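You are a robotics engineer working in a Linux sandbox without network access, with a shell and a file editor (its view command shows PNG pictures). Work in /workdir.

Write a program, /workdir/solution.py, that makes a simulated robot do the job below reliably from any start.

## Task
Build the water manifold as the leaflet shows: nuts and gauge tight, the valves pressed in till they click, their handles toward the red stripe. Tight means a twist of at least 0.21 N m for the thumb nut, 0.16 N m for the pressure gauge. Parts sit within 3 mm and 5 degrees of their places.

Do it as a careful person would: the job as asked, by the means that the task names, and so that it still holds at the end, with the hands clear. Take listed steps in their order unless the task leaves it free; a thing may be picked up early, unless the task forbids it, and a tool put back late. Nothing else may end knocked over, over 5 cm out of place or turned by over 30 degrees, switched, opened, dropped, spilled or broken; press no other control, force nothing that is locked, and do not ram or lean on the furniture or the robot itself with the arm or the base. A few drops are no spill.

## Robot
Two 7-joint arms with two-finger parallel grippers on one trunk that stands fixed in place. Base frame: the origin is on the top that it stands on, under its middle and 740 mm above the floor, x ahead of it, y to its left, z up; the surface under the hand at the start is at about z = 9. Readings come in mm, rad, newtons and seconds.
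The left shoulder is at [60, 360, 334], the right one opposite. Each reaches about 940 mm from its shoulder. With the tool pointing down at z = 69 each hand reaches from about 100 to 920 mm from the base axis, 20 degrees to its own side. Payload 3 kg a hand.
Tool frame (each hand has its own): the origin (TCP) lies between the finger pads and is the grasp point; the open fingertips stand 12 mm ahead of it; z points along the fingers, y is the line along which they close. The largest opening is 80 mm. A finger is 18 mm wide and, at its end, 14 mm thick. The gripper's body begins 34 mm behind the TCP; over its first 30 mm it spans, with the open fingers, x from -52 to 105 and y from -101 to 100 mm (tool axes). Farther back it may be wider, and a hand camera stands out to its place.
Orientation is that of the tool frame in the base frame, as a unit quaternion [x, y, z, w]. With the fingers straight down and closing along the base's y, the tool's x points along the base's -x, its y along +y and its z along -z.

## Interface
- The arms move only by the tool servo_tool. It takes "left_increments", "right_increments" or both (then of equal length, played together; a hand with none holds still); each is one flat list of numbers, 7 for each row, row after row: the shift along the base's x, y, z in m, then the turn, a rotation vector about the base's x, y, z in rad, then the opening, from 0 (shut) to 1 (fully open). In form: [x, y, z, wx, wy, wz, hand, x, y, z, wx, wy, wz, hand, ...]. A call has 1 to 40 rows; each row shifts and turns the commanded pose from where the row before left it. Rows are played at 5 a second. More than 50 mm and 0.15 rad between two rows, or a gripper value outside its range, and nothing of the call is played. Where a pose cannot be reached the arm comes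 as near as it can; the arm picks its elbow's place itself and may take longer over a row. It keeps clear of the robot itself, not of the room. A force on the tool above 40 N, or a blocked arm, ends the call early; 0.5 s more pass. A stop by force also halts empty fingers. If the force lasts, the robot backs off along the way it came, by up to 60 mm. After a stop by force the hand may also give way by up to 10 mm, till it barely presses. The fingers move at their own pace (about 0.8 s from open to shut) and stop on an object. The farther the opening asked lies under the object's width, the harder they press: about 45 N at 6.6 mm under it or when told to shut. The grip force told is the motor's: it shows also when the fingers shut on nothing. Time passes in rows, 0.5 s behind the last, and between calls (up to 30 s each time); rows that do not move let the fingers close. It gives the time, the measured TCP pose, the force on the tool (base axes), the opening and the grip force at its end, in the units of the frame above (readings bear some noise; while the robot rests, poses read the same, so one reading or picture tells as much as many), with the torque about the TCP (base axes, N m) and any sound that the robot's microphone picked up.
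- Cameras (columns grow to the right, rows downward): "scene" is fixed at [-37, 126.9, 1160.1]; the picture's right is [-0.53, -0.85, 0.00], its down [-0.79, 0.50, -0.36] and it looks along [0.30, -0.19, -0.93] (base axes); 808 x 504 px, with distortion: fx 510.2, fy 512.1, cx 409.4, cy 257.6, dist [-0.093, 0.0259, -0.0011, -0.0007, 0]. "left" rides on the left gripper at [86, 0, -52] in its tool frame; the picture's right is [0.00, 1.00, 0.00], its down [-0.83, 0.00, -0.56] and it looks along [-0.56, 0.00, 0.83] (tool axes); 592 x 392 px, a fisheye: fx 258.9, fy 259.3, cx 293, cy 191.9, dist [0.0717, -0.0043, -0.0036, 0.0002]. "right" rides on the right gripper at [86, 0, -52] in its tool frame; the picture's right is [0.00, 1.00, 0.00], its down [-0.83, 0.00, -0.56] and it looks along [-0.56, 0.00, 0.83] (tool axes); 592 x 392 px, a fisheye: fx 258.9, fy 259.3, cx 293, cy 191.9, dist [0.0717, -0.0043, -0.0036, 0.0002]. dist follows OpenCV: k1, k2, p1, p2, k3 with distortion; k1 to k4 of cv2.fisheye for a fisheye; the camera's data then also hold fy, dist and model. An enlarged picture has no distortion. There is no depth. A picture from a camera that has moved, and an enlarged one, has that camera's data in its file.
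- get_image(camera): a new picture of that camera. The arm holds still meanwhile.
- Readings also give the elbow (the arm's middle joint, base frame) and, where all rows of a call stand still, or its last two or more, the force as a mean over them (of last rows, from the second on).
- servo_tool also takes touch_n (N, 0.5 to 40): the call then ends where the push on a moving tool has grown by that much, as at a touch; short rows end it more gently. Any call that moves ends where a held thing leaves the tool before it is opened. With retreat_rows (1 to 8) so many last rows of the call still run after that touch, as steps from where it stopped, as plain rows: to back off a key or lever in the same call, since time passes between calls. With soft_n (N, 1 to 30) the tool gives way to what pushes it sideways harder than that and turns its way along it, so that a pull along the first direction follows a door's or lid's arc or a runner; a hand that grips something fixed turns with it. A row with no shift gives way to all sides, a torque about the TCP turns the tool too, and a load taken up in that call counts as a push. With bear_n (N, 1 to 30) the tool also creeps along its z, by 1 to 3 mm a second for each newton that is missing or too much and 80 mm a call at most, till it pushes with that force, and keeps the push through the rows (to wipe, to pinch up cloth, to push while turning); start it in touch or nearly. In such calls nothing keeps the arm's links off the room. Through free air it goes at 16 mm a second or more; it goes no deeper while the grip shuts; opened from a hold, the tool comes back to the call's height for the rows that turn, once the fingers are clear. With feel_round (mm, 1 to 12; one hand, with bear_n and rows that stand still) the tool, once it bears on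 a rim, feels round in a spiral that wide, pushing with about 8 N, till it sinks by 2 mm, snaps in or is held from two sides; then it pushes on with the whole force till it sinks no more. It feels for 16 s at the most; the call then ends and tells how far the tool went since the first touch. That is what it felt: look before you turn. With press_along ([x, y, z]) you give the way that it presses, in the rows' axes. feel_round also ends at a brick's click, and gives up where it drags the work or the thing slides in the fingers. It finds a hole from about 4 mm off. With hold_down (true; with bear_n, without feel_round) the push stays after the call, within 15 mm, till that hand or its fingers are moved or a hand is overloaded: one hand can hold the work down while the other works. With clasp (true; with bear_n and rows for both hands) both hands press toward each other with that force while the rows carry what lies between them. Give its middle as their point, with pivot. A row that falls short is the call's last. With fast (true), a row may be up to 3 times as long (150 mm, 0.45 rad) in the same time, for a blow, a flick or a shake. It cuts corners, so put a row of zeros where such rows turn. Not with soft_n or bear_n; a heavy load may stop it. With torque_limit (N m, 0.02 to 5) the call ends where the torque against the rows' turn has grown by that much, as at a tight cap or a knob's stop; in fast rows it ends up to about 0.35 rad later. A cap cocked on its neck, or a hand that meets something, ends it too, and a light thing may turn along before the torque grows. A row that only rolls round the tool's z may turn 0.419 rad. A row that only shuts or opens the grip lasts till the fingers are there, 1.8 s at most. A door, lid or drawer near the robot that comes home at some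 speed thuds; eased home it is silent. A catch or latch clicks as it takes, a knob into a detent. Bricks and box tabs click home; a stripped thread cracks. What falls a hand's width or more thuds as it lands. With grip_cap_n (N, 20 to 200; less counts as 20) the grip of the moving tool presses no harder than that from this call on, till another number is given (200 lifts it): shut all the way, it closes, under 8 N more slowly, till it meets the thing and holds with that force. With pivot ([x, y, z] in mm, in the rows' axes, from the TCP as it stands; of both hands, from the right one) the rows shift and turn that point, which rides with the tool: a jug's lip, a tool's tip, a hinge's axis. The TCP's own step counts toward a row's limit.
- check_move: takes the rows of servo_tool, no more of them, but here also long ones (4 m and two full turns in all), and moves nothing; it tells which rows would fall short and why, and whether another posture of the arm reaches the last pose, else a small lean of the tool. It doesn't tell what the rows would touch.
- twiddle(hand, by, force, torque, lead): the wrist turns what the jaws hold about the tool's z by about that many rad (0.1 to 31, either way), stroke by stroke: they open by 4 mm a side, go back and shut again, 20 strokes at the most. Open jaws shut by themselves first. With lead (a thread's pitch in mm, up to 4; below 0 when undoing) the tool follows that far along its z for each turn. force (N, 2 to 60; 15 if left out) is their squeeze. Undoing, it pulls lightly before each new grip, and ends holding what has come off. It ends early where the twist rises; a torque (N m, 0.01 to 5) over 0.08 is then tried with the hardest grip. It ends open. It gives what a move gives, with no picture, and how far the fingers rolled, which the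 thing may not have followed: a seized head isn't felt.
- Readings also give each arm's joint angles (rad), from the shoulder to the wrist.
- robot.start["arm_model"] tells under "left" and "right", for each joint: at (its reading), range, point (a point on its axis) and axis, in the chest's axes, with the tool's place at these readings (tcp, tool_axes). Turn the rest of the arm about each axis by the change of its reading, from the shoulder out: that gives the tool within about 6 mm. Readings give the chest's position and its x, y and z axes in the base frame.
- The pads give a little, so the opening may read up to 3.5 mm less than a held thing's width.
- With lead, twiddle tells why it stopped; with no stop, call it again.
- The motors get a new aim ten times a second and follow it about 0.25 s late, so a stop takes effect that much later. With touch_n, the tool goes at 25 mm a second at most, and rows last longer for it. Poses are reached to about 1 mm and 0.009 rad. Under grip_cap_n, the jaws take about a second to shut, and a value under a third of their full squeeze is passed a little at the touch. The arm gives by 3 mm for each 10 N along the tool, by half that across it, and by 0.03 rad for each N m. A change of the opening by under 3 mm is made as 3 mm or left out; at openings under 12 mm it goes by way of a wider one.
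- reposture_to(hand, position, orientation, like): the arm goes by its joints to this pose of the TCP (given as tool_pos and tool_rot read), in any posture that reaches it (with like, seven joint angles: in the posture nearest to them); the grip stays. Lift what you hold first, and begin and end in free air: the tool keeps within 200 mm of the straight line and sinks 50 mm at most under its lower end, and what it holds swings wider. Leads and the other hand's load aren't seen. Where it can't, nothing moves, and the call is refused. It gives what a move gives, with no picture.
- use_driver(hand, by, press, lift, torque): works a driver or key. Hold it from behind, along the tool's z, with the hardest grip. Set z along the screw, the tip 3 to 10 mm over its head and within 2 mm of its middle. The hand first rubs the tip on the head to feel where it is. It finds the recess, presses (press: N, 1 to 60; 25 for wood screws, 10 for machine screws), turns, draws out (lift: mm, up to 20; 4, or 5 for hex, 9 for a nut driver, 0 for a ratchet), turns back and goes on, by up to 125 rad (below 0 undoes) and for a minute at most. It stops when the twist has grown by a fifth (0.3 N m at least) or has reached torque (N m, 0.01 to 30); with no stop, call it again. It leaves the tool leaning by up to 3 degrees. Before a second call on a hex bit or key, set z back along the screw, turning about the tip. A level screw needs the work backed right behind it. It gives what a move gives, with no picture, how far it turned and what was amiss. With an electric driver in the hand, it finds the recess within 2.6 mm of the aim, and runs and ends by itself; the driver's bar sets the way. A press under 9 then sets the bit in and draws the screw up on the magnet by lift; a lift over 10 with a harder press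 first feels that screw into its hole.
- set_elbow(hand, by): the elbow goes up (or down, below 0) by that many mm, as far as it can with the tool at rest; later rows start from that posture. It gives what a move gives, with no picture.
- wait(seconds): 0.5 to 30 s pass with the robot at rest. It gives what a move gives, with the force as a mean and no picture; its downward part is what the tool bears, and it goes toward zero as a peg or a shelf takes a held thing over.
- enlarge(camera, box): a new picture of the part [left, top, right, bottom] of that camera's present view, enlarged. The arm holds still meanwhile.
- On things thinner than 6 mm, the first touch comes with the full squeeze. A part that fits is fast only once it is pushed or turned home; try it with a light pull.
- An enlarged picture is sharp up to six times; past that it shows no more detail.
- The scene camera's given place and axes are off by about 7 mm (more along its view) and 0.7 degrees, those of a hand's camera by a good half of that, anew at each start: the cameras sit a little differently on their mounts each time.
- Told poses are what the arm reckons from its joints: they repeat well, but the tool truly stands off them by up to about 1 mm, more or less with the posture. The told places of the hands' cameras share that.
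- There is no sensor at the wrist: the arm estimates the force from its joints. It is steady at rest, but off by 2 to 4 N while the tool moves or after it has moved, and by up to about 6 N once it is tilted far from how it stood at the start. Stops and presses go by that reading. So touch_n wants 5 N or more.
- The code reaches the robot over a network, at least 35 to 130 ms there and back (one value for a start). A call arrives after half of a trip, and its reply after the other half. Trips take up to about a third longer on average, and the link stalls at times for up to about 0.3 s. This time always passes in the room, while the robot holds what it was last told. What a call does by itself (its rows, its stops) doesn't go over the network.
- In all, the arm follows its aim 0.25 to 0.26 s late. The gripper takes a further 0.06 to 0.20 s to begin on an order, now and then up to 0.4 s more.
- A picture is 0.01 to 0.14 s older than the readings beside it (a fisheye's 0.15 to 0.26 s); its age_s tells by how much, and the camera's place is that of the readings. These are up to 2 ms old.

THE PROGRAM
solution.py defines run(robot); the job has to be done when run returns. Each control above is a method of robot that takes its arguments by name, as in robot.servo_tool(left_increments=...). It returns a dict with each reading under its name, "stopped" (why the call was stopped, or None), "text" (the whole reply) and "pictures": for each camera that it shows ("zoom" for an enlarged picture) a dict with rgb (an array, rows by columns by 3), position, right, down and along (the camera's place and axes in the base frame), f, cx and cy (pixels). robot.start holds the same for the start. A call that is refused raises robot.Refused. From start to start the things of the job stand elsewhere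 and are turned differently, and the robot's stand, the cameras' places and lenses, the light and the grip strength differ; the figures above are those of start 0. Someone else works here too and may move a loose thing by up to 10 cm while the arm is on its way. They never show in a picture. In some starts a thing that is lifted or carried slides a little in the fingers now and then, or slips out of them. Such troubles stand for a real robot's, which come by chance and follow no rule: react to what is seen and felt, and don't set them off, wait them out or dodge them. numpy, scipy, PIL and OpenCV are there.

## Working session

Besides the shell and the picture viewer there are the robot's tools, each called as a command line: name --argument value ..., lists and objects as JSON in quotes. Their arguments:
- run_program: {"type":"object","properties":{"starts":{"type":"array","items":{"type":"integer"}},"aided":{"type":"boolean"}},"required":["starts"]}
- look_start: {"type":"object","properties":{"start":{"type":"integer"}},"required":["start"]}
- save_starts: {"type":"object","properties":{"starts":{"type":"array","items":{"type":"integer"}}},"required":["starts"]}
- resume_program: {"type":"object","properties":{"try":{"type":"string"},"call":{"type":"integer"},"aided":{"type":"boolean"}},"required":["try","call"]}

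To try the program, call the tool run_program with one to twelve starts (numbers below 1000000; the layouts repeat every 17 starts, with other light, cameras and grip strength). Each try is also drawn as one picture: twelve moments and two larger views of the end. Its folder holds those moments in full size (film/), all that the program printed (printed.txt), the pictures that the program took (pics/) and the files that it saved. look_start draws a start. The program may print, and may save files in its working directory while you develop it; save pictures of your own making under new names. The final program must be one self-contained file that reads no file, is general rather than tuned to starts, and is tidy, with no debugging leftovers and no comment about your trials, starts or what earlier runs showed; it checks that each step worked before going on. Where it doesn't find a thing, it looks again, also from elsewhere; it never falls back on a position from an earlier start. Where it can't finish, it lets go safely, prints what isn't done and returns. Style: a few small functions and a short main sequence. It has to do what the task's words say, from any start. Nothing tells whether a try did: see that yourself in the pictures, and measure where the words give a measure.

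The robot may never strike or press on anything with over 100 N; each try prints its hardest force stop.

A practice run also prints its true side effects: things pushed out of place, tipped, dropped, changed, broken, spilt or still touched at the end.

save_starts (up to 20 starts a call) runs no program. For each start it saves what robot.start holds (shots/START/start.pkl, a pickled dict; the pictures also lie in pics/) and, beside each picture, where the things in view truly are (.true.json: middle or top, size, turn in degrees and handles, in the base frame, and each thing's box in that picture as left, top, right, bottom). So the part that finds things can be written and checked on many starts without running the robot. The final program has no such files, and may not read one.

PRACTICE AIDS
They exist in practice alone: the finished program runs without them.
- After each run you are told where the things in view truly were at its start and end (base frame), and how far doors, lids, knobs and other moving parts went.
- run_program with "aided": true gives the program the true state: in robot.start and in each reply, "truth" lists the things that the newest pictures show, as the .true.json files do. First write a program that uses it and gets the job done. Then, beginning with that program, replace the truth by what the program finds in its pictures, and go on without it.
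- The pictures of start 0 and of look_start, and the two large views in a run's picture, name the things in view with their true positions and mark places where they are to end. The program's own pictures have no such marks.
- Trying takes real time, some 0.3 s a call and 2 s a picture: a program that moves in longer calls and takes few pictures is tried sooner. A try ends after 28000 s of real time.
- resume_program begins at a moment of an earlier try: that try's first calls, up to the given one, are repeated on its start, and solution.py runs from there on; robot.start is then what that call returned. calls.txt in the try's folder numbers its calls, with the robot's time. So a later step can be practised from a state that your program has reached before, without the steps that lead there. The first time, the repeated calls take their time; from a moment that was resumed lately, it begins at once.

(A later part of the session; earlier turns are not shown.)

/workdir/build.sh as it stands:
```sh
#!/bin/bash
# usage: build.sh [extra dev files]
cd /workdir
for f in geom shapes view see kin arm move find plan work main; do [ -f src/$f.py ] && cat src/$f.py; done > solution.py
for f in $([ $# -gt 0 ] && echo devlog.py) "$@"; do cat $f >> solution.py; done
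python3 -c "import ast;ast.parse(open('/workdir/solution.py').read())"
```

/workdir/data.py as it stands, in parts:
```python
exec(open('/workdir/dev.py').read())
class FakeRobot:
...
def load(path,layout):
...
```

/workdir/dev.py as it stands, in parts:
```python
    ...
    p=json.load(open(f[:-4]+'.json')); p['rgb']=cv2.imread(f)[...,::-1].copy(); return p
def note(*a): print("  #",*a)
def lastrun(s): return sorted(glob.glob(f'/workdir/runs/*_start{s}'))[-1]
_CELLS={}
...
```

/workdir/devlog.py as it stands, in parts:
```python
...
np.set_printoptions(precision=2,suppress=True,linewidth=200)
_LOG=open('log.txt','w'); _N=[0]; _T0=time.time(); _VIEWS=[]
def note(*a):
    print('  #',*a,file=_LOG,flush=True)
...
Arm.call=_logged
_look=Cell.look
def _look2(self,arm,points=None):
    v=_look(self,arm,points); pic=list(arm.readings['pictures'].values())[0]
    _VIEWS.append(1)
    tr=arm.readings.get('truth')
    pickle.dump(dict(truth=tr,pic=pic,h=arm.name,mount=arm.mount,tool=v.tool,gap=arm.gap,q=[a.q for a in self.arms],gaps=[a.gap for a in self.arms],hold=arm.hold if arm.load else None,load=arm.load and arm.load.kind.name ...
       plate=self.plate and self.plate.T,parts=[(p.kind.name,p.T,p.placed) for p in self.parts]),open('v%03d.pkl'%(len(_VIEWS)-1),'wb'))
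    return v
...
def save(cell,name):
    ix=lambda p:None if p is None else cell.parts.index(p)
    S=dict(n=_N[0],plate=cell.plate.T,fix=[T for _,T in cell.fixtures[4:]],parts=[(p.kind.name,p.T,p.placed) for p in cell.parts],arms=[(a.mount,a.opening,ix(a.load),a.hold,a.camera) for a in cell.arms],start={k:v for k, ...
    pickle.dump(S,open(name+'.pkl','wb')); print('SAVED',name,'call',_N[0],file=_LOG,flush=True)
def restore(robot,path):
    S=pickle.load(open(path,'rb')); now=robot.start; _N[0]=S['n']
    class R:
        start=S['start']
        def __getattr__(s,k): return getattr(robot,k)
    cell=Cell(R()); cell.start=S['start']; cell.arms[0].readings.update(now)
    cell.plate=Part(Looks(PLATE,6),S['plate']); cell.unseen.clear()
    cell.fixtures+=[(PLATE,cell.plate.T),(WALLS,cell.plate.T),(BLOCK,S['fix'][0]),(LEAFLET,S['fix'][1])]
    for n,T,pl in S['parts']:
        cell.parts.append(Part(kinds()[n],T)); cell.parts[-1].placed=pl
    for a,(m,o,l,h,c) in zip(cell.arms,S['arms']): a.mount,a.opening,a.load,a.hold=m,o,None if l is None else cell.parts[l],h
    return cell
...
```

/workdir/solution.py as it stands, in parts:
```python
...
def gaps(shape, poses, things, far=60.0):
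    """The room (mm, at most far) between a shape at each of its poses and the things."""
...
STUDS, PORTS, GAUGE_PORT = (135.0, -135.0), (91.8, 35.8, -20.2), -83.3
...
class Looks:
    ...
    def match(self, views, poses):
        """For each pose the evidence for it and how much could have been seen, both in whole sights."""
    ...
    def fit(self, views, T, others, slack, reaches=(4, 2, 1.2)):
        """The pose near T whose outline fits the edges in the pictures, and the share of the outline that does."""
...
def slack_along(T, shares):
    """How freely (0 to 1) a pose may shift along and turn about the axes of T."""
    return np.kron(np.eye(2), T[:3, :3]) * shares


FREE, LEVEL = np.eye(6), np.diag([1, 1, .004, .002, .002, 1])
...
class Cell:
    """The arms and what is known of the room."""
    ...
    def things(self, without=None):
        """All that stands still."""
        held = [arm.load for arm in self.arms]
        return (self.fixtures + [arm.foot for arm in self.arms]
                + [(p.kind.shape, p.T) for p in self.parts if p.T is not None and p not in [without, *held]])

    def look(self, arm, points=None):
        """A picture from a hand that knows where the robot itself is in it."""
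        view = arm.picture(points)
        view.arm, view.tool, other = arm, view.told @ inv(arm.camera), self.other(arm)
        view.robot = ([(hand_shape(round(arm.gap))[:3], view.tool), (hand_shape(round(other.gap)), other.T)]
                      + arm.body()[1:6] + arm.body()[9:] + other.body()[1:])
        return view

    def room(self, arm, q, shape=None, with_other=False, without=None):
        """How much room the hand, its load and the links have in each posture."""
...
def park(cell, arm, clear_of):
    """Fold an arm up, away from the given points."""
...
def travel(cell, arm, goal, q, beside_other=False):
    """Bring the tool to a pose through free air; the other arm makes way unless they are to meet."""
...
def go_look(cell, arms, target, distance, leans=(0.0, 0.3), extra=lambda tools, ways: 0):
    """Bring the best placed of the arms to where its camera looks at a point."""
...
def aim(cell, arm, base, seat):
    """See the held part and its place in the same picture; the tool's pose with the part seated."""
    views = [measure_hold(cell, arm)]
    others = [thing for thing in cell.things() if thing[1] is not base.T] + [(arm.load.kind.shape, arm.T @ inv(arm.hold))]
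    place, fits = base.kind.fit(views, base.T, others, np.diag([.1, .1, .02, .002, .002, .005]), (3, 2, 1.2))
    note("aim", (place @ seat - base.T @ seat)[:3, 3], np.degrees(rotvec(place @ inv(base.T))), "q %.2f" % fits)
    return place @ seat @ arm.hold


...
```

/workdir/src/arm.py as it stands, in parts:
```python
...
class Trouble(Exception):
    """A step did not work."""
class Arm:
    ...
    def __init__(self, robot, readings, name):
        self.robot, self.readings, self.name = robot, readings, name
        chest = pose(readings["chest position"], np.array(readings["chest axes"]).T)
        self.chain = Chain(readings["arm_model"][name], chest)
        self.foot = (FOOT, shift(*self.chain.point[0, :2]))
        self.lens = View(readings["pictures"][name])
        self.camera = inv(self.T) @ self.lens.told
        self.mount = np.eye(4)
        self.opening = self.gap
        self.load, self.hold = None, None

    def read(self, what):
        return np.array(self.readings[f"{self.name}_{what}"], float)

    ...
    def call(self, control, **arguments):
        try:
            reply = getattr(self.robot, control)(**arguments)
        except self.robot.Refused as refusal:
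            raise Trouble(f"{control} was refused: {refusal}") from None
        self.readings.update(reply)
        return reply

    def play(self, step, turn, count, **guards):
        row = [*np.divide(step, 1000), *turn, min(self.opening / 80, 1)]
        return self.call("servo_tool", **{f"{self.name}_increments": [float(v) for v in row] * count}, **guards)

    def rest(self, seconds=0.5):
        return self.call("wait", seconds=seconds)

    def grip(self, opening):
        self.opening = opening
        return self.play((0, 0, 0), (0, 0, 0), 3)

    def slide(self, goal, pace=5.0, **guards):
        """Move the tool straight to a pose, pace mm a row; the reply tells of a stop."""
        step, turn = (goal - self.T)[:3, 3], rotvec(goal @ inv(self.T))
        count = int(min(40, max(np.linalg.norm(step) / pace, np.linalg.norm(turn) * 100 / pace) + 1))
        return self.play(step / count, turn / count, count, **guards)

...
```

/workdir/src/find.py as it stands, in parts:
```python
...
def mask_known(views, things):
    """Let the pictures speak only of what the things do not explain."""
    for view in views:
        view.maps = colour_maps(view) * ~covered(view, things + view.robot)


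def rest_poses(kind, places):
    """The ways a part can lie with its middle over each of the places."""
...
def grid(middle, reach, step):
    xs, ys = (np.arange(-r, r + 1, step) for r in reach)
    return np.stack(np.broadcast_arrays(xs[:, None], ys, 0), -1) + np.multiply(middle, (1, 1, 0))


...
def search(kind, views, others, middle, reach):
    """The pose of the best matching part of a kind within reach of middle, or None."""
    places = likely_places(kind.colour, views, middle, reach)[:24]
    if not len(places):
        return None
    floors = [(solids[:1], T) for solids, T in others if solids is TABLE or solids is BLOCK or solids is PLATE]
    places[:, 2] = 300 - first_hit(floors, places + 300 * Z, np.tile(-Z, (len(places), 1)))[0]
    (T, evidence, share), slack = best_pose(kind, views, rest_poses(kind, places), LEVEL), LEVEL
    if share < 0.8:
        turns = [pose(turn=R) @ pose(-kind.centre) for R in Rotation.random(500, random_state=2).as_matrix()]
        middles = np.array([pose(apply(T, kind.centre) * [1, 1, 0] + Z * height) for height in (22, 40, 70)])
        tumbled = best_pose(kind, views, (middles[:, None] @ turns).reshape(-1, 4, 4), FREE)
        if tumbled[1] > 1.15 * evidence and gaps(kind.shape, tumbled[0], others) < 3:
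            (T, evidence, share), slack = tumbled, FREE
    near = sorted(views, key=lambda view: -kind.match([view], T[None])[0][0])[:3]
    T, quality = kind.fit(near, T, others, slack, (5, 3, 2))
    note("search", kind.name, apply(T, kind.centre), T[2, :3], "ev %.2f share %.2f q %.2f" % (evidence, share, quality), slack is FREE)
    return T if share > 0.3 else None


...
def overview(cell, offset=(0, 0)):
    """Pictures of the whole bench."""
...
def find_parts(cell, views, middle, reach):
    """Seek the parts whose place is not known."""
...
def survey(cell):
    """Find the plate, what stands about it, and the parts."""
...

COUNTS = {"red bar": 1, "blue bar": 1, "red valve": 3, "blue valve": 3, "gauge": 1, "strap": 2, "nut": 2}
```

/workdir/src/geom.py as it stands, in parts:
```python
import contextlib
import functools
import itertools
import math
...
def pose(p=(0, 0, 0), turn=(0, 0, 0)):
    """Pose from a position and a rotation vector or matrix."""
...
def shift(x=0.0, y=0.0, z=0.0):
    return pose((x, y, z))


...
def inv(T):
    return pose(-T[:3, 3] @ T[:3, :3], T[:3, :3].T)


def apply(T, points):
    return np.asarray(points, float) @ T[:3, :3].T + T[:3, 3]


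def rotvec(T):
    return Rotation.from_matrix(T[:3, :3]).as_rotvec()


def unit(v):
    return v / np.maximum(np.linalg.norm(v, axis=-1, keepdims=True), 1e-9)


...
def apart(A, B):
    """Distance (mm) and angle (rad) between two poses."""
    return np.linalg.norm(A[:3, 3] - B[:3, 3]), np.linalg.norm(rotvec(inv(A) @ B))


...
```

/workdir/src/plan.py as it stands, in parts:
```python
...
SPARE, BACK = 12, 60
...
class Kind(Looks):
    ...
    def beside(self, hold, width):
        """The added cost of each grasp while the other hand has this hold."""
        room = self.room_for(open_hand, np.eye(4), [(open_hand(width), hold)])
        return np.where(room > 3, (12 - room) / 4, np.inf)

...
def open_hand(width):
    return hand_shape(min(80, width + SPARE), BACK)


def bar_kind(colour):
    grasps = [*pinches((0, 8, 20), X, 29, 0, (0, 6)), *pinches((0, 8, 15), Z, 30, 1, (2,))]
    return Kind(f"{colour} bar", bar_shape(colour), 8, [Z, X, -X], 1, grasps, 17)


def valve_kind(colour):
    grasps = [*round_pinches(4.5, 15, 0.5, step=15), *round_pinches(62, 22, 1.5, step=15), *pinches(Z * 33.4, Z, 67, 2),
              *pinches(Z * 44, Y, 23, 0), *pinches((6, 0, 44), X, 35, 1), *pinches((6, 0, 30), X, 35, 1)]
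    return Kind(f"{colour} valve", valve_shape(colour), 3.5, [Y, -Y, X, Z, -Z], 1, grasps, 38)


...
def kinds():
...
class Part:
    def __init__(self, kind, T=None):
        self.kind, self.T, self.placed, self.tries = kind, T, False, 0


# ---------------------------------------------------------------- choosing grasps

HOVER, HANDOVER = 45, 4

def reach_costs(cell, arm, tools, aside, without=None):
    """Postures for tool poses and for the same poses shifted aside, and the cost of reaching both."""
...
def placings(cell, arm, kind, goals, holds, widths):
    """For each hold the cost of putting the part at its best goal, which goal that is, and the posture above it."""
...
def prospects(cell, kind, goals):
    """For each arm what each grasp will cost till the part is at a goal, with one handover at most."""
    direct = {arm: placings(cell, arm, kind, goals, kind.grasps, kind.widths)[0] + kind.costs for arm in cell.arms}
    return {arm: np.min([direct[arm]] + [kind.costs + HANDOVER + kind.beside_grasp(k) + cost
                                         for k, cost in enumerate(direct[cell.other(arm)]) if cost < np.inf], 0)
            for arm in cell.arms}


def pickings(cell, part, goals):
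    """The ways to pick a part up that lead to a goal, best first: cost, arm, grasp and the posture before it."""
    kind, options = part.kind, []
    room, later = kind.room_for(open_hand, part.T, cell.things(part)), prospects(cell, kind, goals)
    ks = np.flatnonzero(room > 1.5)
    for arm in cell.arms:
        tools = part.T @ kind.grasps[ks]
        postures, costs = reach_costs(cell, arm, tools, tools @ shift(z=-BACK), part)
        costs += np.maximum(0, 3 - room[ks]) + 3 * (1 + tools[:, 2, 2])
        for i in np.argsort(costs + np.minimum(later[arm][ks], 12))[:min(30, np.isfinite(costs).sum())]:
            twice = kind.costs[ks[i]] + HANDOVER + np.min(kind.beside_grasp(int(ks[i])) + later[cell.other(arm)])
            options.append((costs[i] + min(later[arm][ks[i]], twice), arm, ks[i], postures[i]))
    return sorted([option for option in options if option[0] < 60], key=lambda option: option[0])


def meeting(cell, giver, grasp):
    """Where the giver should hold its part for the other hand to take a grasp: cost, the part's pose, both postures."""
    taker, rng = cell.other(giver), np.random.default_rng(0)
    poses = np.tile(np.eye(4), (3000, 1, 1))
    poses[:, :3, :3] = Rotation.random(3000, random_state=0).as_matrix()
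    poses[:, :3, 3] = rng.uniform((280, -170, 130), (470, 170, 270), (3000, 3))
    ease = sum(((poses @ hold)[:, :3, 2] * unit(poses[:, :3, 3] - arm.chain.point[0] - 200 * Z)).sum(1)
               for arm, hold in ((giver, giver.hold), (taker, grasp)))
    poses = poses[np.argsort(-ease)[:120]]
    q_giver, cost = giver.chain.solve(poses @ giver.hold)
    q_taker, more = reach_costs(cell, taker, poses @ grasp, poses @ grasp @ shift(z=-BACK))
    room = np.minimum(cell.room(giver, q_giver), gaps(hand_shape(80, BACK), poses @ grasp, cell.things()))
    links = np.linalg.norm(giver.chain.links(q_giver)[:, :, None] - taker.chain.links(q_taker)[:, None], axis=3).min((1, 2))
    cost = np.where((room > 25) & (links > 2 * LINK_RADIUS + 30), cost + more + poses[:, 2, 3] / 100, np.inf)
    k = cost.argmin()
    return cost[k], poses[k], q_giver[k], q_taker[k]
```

```bash
cd /workdir && cat > src/work.py <<'E'


# ---------------------------------------------------------------- taking parts

HELD = [.04, .02, .04, .01, .03, .02]


def look_about(cell, place, distance, *views):
    """Pictures of a place from two sides, with those that there are already."""
    def from_aside(_, ways):
        return 6 * (1 - ways[:, 2]) + sum(25 * np.maximum(0, ways @ unit(view.T[:3, 3] - place) - 0.8) for view in views)

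    while len(views) < 2:
        views += (cell.look(go_look(cell, cell.arms, place, distance, (0.1, 0.4, 0.65), from_aside)),)
    return views


def seek_missing(cell, place):
    """Seek the parts whose place is not known: about a place, then on the whole bench."""
    if any(part.T is None for part in cell.parts):
        find_parts(cell, look_about(cell, place * [1, 1, 0], 330), place, (220, 220))
    if any(part.T is None for part in cell.parts):
        find_parts(cell, overview(cell, cell.rng.uniform(-70, 70, 2)), apply(cell.plate.T, (40, 0, 0)), (400, 740))


def inspect(cell, part):
    """Look at a part from two sides and learn how it, and what lies about it, stands now."""
    middle = part.middle
    views = look_about(cell, middle, 210 + part.kind.radius / 2)
    for other in cell.parts:
        if other.T is not None and not other.placed and np.linalg.norm(other.middle - middle) < 150 + other.kind.radius:
            mask_known(views, cell.things(other))
            evidence, seen = other.kind.match(views, other.T[None])
            T, quality = other.kind.fit(views, other.T, cell.things(other), LEVEL, (5, 3, 2))
            note("check", other.kind.name, evidence, seen, "q %.2f" % quality, err(cell, other.kind, T))
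            if other is part:
                other.T = T if evidence > 0.4 * seen and quality > 0.6 else None
            elif evidence < 0.2 * seen - 0.05:
                other.T = None
    find_parts(cell, views, middle, (140, 140))
    if part.T is None or np.linalg.norm(part.middle - middle) > 40:
        seek_missing(cell, middle)
        raise Trouble(f"the {part.kind.name} has been moved")


def close_up(cell, arm, kind, T):
    arm.rest()
    return cell.look(arm, apply(T, kind.corners))


def grasp(arm, part, k):
    """From before a grasp: go in, close the fingers and see that they hold the part."""
    before, goal, width = arm.T, part.T @ part.kind.grasps[k], part.kind.widths[k]
    if not arm.slide(goal @ shift(z=-BACK / 3), touch_n=8)["stopped"]:
        arm.slide(goal, touch_n=8)
    if apart(arm.T, goal)[0] < 3.5:
        arm.grip(0)
        if -4.5 < arm.gap - width < 4:
            arm.load, arm.hold, arm.width = part, inv(part.T) @ arm.T, arm.gap
            return
        arm.grip(width + SPARE)
    arm.slide(before, touch_n=15)
    raise Trouble(f"the {part.kind.name} was not where the fingers went")


def measure_hold(cell, arm):
    """See how the part lies between the fingers."""
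    arm.rest()
    if arm.gap < arm.width - 4:
        raise Trouble(f"the {arm.load.kind.name} has slipped out")
    kind, thought, view = arm.load.kind, arm.T @ inv(arm.hold), cell.look(arm)
    T, quality = kind.fit([view], thought, cell.things(), slack_along(arm.T, HELD), (5, 3, 2, 1.2))
    note("hold", kind.name, (inv(arm.T) @ T - inv(arm.hold))[:3, 3], np.degrees(rotvec(inv(arm.T) @ T @ arm.hold)), "q %.2f" % quality, err(cell, kind, T))
    arm.hold = inv(T) @ arm.T
    return view


def pick_up(cell, kind, goals):
    """Take up a loose part of a kind in a way that leads to one of the goals."""
    loose = [part for part in cell.parts if part.kind is kind and not part.placed and part.T is not None]
    if not loose:
        seek_missing(cell, goals[0, :3, 3])
        raise Trouble(f"no {kind.name} was to be seen")
    part = min(loose, key=lambda part: (np.linalg.norm(part.middle - goals[0, :3, 3]) > 70, part.tries))
    part.tries += 1
    inspect(cell, part)
    for cost, arm, k, q in pickings(cell, part, goals)[:6]:
        note("pick", kind.name, arm.name, "%.1f" % cost, kind.widths[k], kind.grasps[k][:3, 3], kind.grasps[k][:3, 2], (part.T @ kind.grasps[k])[:3, 2])
        with contextlib.suppress(Trouble):
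            arm.grip(kind.widths[k] + SPARE)
            travel(cell, arm, part.T @ kind.grasps[k] @ shift(z=-BACK), q)
            break
    else:
        raise Trouble(f"the {kind.name} cannot be reached")
    T, quality = kind.fit([close_up(cell, arm, kind, part.T)], part.T, cell.things(part), LEVEL)
    note("last look", (T - part.T)[:3, 3], np.degrees(rotvec(T @ inv(part.T))), "q %.2f" % quality, err(cell, kind, T))
    if quality < 0.35:
        raise Trouble(f"the {kind.name} has been moved")
    part.T = T
    grasp(arm, part, k)
    if arm.slide(shift(z=15) @ arm.T, touch_n=15)["stopped"] and arm.gap > arm.width - 4:
        let_go(arm)
        raise Trouble(f"the {kind.name} is stuck")
    arm.slide(shift(z=15) @ arm.T @ shift(z=-BACK / 2), 8)
    measure_hold(cell, arm)


def hand_over(cell, giver, goals):
    """Pass the part to the other hand, which takes it by a grasp that leads to a goal."""
    part, taker, options = giver.load, cell.other(giver), []
    kind = part.kind
    costs = prospects(cell, kind, goals)[taker] + kind.beside(giver.hold, round(giver.gap) + 1)
    for k in np.argsort(costs)[:3]:
        if np.isfinite(costs[k]):
            cost, *where = meeting(cell, giver, kind.grasps[k])
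            options.append((cost + costs[k], k, *where))
    cost, k, T, q_giver, q_taker = min(options, key=lambda option: option[0], default=[np.inf] * 5)
    if cost > 60:
        raise Trouble(f"the {kind.name} cannot be passed to the other hand")
    note("meet", np.array([o[0] for o in options]), kind.widths[k], kind.grasps[k][:3, 3], kind.grasps[k][:3, 2], T[:3, 3], (T @ giver.hold)[:3, 2], (T @ kind.grasps[k])[:3, 2])
    taker.grip(kind.widths[k] + SPARE)
    travel(cell, giver, T @ giver.hold, q_giver)
    travel(cell, taker, T @ kind.grasps[k] @ shift(z=-BACK), q_taker, beside_other=True)
    measure_hold(cell, giver)
    T = giver.T @ inv(giver.hold)
    part.T, quality = kind.fit([close_up(cell, taker, kind, T)], T, [], FREE * 0.03)
    note("taker sees", (inv(T) @ part.T)[:3, 3], np.degrees(rotvec(inv(T) @ part.T)), "q %.2f" % quality, err(cell, kind, part.T))
    grasp(taker, part, k)
    let_go(giver)
    measure_hold(cell, taker)


def fetch(cell, kind, goals):
    """Get a part of a kind into a hand that can put it at one of the goals; that arm."""
    if not any(arm.load for arm in cell.arms):
        pick_up(cell, kind, goals)
    for _ in range(4):
        arm = max(cell.arms, key=lambda arm: bool(arm.load))
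        if placings(cell, arm, kind, goals, arm.hold[None], [arm.gap])[0][0] < 30:
            return arm
        hand_over(cell, arm, goals)
    raise Trouble(f"the {kind.name} cannot be brought to its place")


def let_go(arm, spare=SPARE):
    """Open the fingers and draw back."""
    arm.load.T, arm.load = arm.T @ inv(arm.hold), None
    arm.grip(arm.width + spare)
    arm.slide(arm.T @ shift(z=-BACK), 10)


def set_down(cell, arm):
    """Lay what the hand holds on a free spot of the bench."""
    kind, spots = arm.load.kind, grid(cell.plate.T[:3, 3], (180, 540), 60).reshape(-1, 3)
    poses = shift(z=2) @ rest_poses(kind, spots)[::3]
    poses = poses[gaps(kind.shape, poses, cell.things()[1:]) > 35]
    poses = poses[gaps(open_hand(round(arm.gap)), poses @ arm.hold, cell.things(), 12) > 2]
    tools = poses[cell.rng.permutation(len(poses))[:150]] @ arm.hold
    q, cost = reach_costs(cell, arm, tools, shift(z=HOVER) @ tools)
    if not np.isfinite(cost).any():
        raise Trouble(f"there is no spot for the {kind.name}")
    k = np.argmin(cost + np.linalg.norm(tools[:, :2, 3] - (400, 0), axis=1) / 100)
    travel(cell, arm, shift(z=HOVER) @ tools[k], q[k])
    arm.slide(shift(z=-12) @ tools[k], 3, touch_n=6)
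    let_go(arm)


def recover(cell, keep):
    """After trouble: seek a part that has left the fingers, and keep or lay down one that has not."""
    for arm in cell.arms:
        if arm.load:
            arm.grip(0)
            if arm.gap < arm.width - 4:
                arm.load.T, arm.load = None, None
                arm.grip(80)
                seek_missing(cell, arm.T[:3, 3])
            elif not keep:
                set_down(cell, arm)
E
cat > src/main.py <<'E'


# ---------------------------------------------------------------- putting parts in

PITCH = 1.5


@dataclasses.dataclass
class Step:
    """One part to put in: its seat on its base, how high over it the part enters and rests, and what makes it fast."""
    name: str
    base: str
    seat: np.ndarray
    enters: float
    rests: float = 0
    fasten: object = None


def aim(cell, arm, base, seat):
    """See the held part and its place in the same picture; the tool's pose with the part seated."""
    view = measure_hold(cell, arm)
    others = [thing for thing in cell.things() if thing[1] is not base.T] + [(arm.load.kind.shape, arm.T @ inv(arm.hold))]
    place, fits = base.kind.fit([view], base.T, others, np.diag([.1, .1, .02, .002, .002, .005]), (3, 2, 1.2))
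    note("aim", (place @ seat - base.T @ seat)[:3, 3], "q %.2f" % fits)
    return place @ seat @ arm.hold


def put_in(cell, arm, base, step):
    """Bring the held part over its place and lower it till it rests there; the tool's pose with the part seated."""
    kind = arm.load.kind
    _, (k,), (q,) = placings(cell, arm, kind, base.T @ step.seat @ kind.turns, arm.hold[None], [arm.gap])
    seat = step.seat @ kind.turns[k]
    travel(cell, arm, shift(z=HOVER) @ base.T @ seat @ arm.hold, q)
    for height in (step.enters + 10, step.enters + 3):
        seated = aim(cell, arm, base, seat)
        arm.slide(shift(z=height) @ seated, 4, touch_n=8)
    arm.slide(shift(z=step.rests - 3) @ seated, 2, touch_n=6)
    note("left", (arm.T - seated)[:3, 3])
    if (arm.T - seated)[2, 3] > step.rests + 2.5:
        arm.play((0, 0, 0), (0, 0, 0), 3, bear_n=8, feel_round=3, press_along=[0, 0, -1])
        note("left after feeling", (arm.T - seated)[:3, 3])
    if (arm.T - seated)[2, 3] > step.rests + 2.5 or arm.gap < arm.width - 4:
        arm.slide(shift(z=HOVER - (arm.T - seated)[2, 3]) @ arm.T, touch_n=15)
        raise Trouble(f"the {kind.name} does not go in")
    return seated


def screw(torque, arm, seated):
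    """Turn the part down its thread till it is tight."""
    for _ in range(4):
        reply = arm.call("twiddle", hand=arm.name, by=float(np.clip(4.5 * (arm.T - seated)[2, 3], 8, 28)), lead=0.9 * PITCH, torque=torque)
        note("left", (arm.T - seated)[:3, 3])
        if "twist" in (reply["stopped"] or ""):
            return True
    return False


def press(arm, seated):
    """Push the part home till it clicks."""
    for force in (30, 37):
        reply = arm.slide(shift(z=-15) @ seated, 1, touch_n=force)
        note("left", (arm.T - seated)[:3, 3])
        if "snap" in reply["text"] or "click" in reply["text"]:
            return True
    return False


def sits(cell, arm, part, goal):
    """Whether pictures from two sides show the part at its goal."""
    arm.rest()
    views = look_about(cell, apply(goal, part.kind.centre), 180 + part.kind.radius / 2, cell.look(arm))
    part.T, quality = part.kind.fit(views, goal, cell.things(part), np.diag([.3, .3, .3, .05, .05, .3]), (5, 3, 2, 1.2))
    distance, angle = apart(part.T, goal)
    note("sits", part.kind.name, (part.T - goal)[:3, 3], np.degrees(rotvec(part.T @ inv(goal))), "q %.2f" % quality, err(cell, part.kind, part.T))
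    return quality > 0.35 and distance < 2.8 and angle < 0.08


def install(cell, step):
    """Fetch a part, put it in, make it fast and see that it sits."""
    kind = kinds()[step.name]
    base = next((part for part in cell.parts if part.kind.name == step.base), cell.plate)
    goals = base.T @ step.seat @ kind.turns
    arm = fetch(cell, kind, goals)
    part, seated = arm.load, put_in(cell, arm, base, step)
    fast = step.fasten and step.fasten(arm, seated)
    let_go(arm, 8 + max(0, arm.gap - arm.width - 8))
    goal = min(goals, key=lambda goal: apart(goal, part.T)[1])
    part.placed = sits(cell, arm, part, goal) and (fast or not step.fasten) or bool(fast)
    if not part.placed:
        raise Trouble(f"the {kind.name} does not sit in its place")


STEPS = [Step("blue bar", "plate", shift(45, 0, 26.2), 18), Step("red bar", "plate", shift(-45, 0, 26.2), 18),
         *(Step("strap", "plate", shift(0, y, 47.2), 24) for y in STUDS),
         *(Step("nut", "plate", shift(0, y, 64), 16, 8, functools.partial(screw, 0.33)) for y in STUDS),
         Step("gauge", "blue bar", shift(0, GAUGE_PORT, 37.8), 8, 4.5, functools.partial(screw, 0.27)),
         *(Step(f"{colour} valve", f"{colour} bar", pose((0, y, 30.8), Z * np.pi), 15, 7, press)
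           for colour in ("blue", "red") for y in PORTS)]


def persist(cell, action, *arguments):
    """Try an action till it works, eight times at most."""
    for attempt in range(8):
        try:
            return action(cell, *arguments)
        except Trouble as trouble:
            print(f"Trouble: {trouble}")
            note("TROUBLE", trouble)
            with contextlib.suppress(Trouble):
                recover(cell, keep=attempt % 2 == 0)
    raise Trouble("given up")


def run(robot):
    cell, todo = Cell(robot), list(STEPS)
    cell.start = robot.start
    with contextlib.suppress(Trouble):
        survey(cell)
        while todo:
            save(cell, "s%d" % (13 - len(todo)))
            persist(cell, install, todo[0])
            todo.pop(0)
    for arm in cell.arms:
        with contextlib.suppress(Trouble):
            park(cell, arm, arm.T[None, :3, 3])
    print("Not done: " + ", ".join(step.name for step in todo) if todo else "The manifold is built.")
    final(cell)
E
python3 - <<'E'
p='/workdir/src/geom.py'; s=open(p).read()
s=s.replace("import contextlib\n","import contextlib\nimport dataclasses\n")
open(p,'w').write(s)
p='/workdir/src/plan.py'; s=open(p).read()
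s=s.replace('''        self.kind, self.T, self.placed, self.tries = kind, T, False, 0
''','''        self.kind, self.T, self.placed, self.tries = kind, T, False, 0

    @property
    def middle(self):
        return apply(self.T, self.kind.centre)
''')
s=s.replace("    taker, rng = cell.other(giver), np.random.default_rng(0)\n","    taker, rng = cell.other(giver), cell.rng\n")
s=s.replace("costs += np.maximum(0, 3 - room[ks]) + 3 * (1 + tools[:, 2, 2])","costs += np.maximum(0, 3 - room[ks]) + 3 * (1 + tools[:, 2, 2]) + cell.rng.random(len(ks)) * 2 * (part.tries - 1)")
open(p,'w').write(s)
p='/workdir/src/arm.py'; s=open(p).read()
s=s.replace("self.load, self.hold = None, None","self.load, self.hold, self.width = None, None, 0")
open(p,'w').write(s)
p='/workdir/src/find.py'; s=open(p).read()
s=s.replace('''gaps(kind.shape, tumbled[0], others) < 3:''','''-4 < gaps(kind.shape, tumbled[0], others) < 3:''')
s=s.replace(''' slack is FREE)''',''' slack is FREE, err(None, kind, T))''')
open(p,'w').write(s)
p='/workdir/devlog.py'; s=open(p).read()
s=s.replace("    _VIEWS.append(1)\n    tr=arm.readings.get('truth')\n","    _VIEWS.append(1)\n    tr=arm.readings.get('truth'); _TR[:]=[tr]+_TR[:8]\n")
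s=s.replace("_VIEWS=[]","_VIEWS=[]; _TR=[]")
s=s.replace("_look=Cell.look","_look=Cell.look")
s+='''
_NAMES={'red bar':'hot water manifold','blue bar':'cold water manifold','red valve':'hot outlet valve','blue valve':'cold outlet valve','nut':'thumb nut','gauge':'pressure gauge','strap':'clamp strap'}
def err(cell,kind,T):
    c=apply(T,kind.centre); best=None
    for tr in _TR:
        ts=[t for t in tr or [] if t['name']==_NAMES[kind.name]]
        if ts:
            t=min(ts,key=lambda t:np.linalg.norm(c-t['centre']))
            if best is None or np.linalg.norm(c-t['centre'])<np.linalg.norm(c-best['centre'])-30: best=t
    if best is None: return ''
    return 'ERR %s tilt %.0f/%s'%(np.round(c-best['centre'],1),np.degrees(np.arccos(np.clip(T[2,2],-1,1))),best.get('tilt'))
def final(cell):
    with contextlib.suppress(Exception):
        r=cell.arms[0].call('get_image',camera='scene'); tr=r.get('truth') or []
        for t in tr: note('END',t['name'],apply(inv(cell.plate.T),t['centre']).round(1),t['yaw'],t.get('tilt'))
'''
s=s.replace("start={k:v for k,v in cell.start.items()})","start={k:v for k,v in cell.start.items()} if name=='s0' else None)")
s=s.replace("S=pickle.load(open(path,'rb')); now=robot.start","S=pickle.load(open(path,'rb')); S['start']=pickle.load(open(os.path.dirname(path)+'/s0.pkl','rb'))['start']; now=robot.start")
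open(p,'w').write(s)
p='/workdir/dev.py'; s=open(p).read()
s=s.replace('def note(*a): print("  #",*a)','def note(*a): print("  #",*a)\ndef err(*a): return ""')
open(p,'w').write(s)
E
echo > none.py; ./build.sh none.py; python3 -c "
import os; os.chdir('/tmp'); exec(open('/workdir/solution.py').read())"
```

```text
(no output)
```

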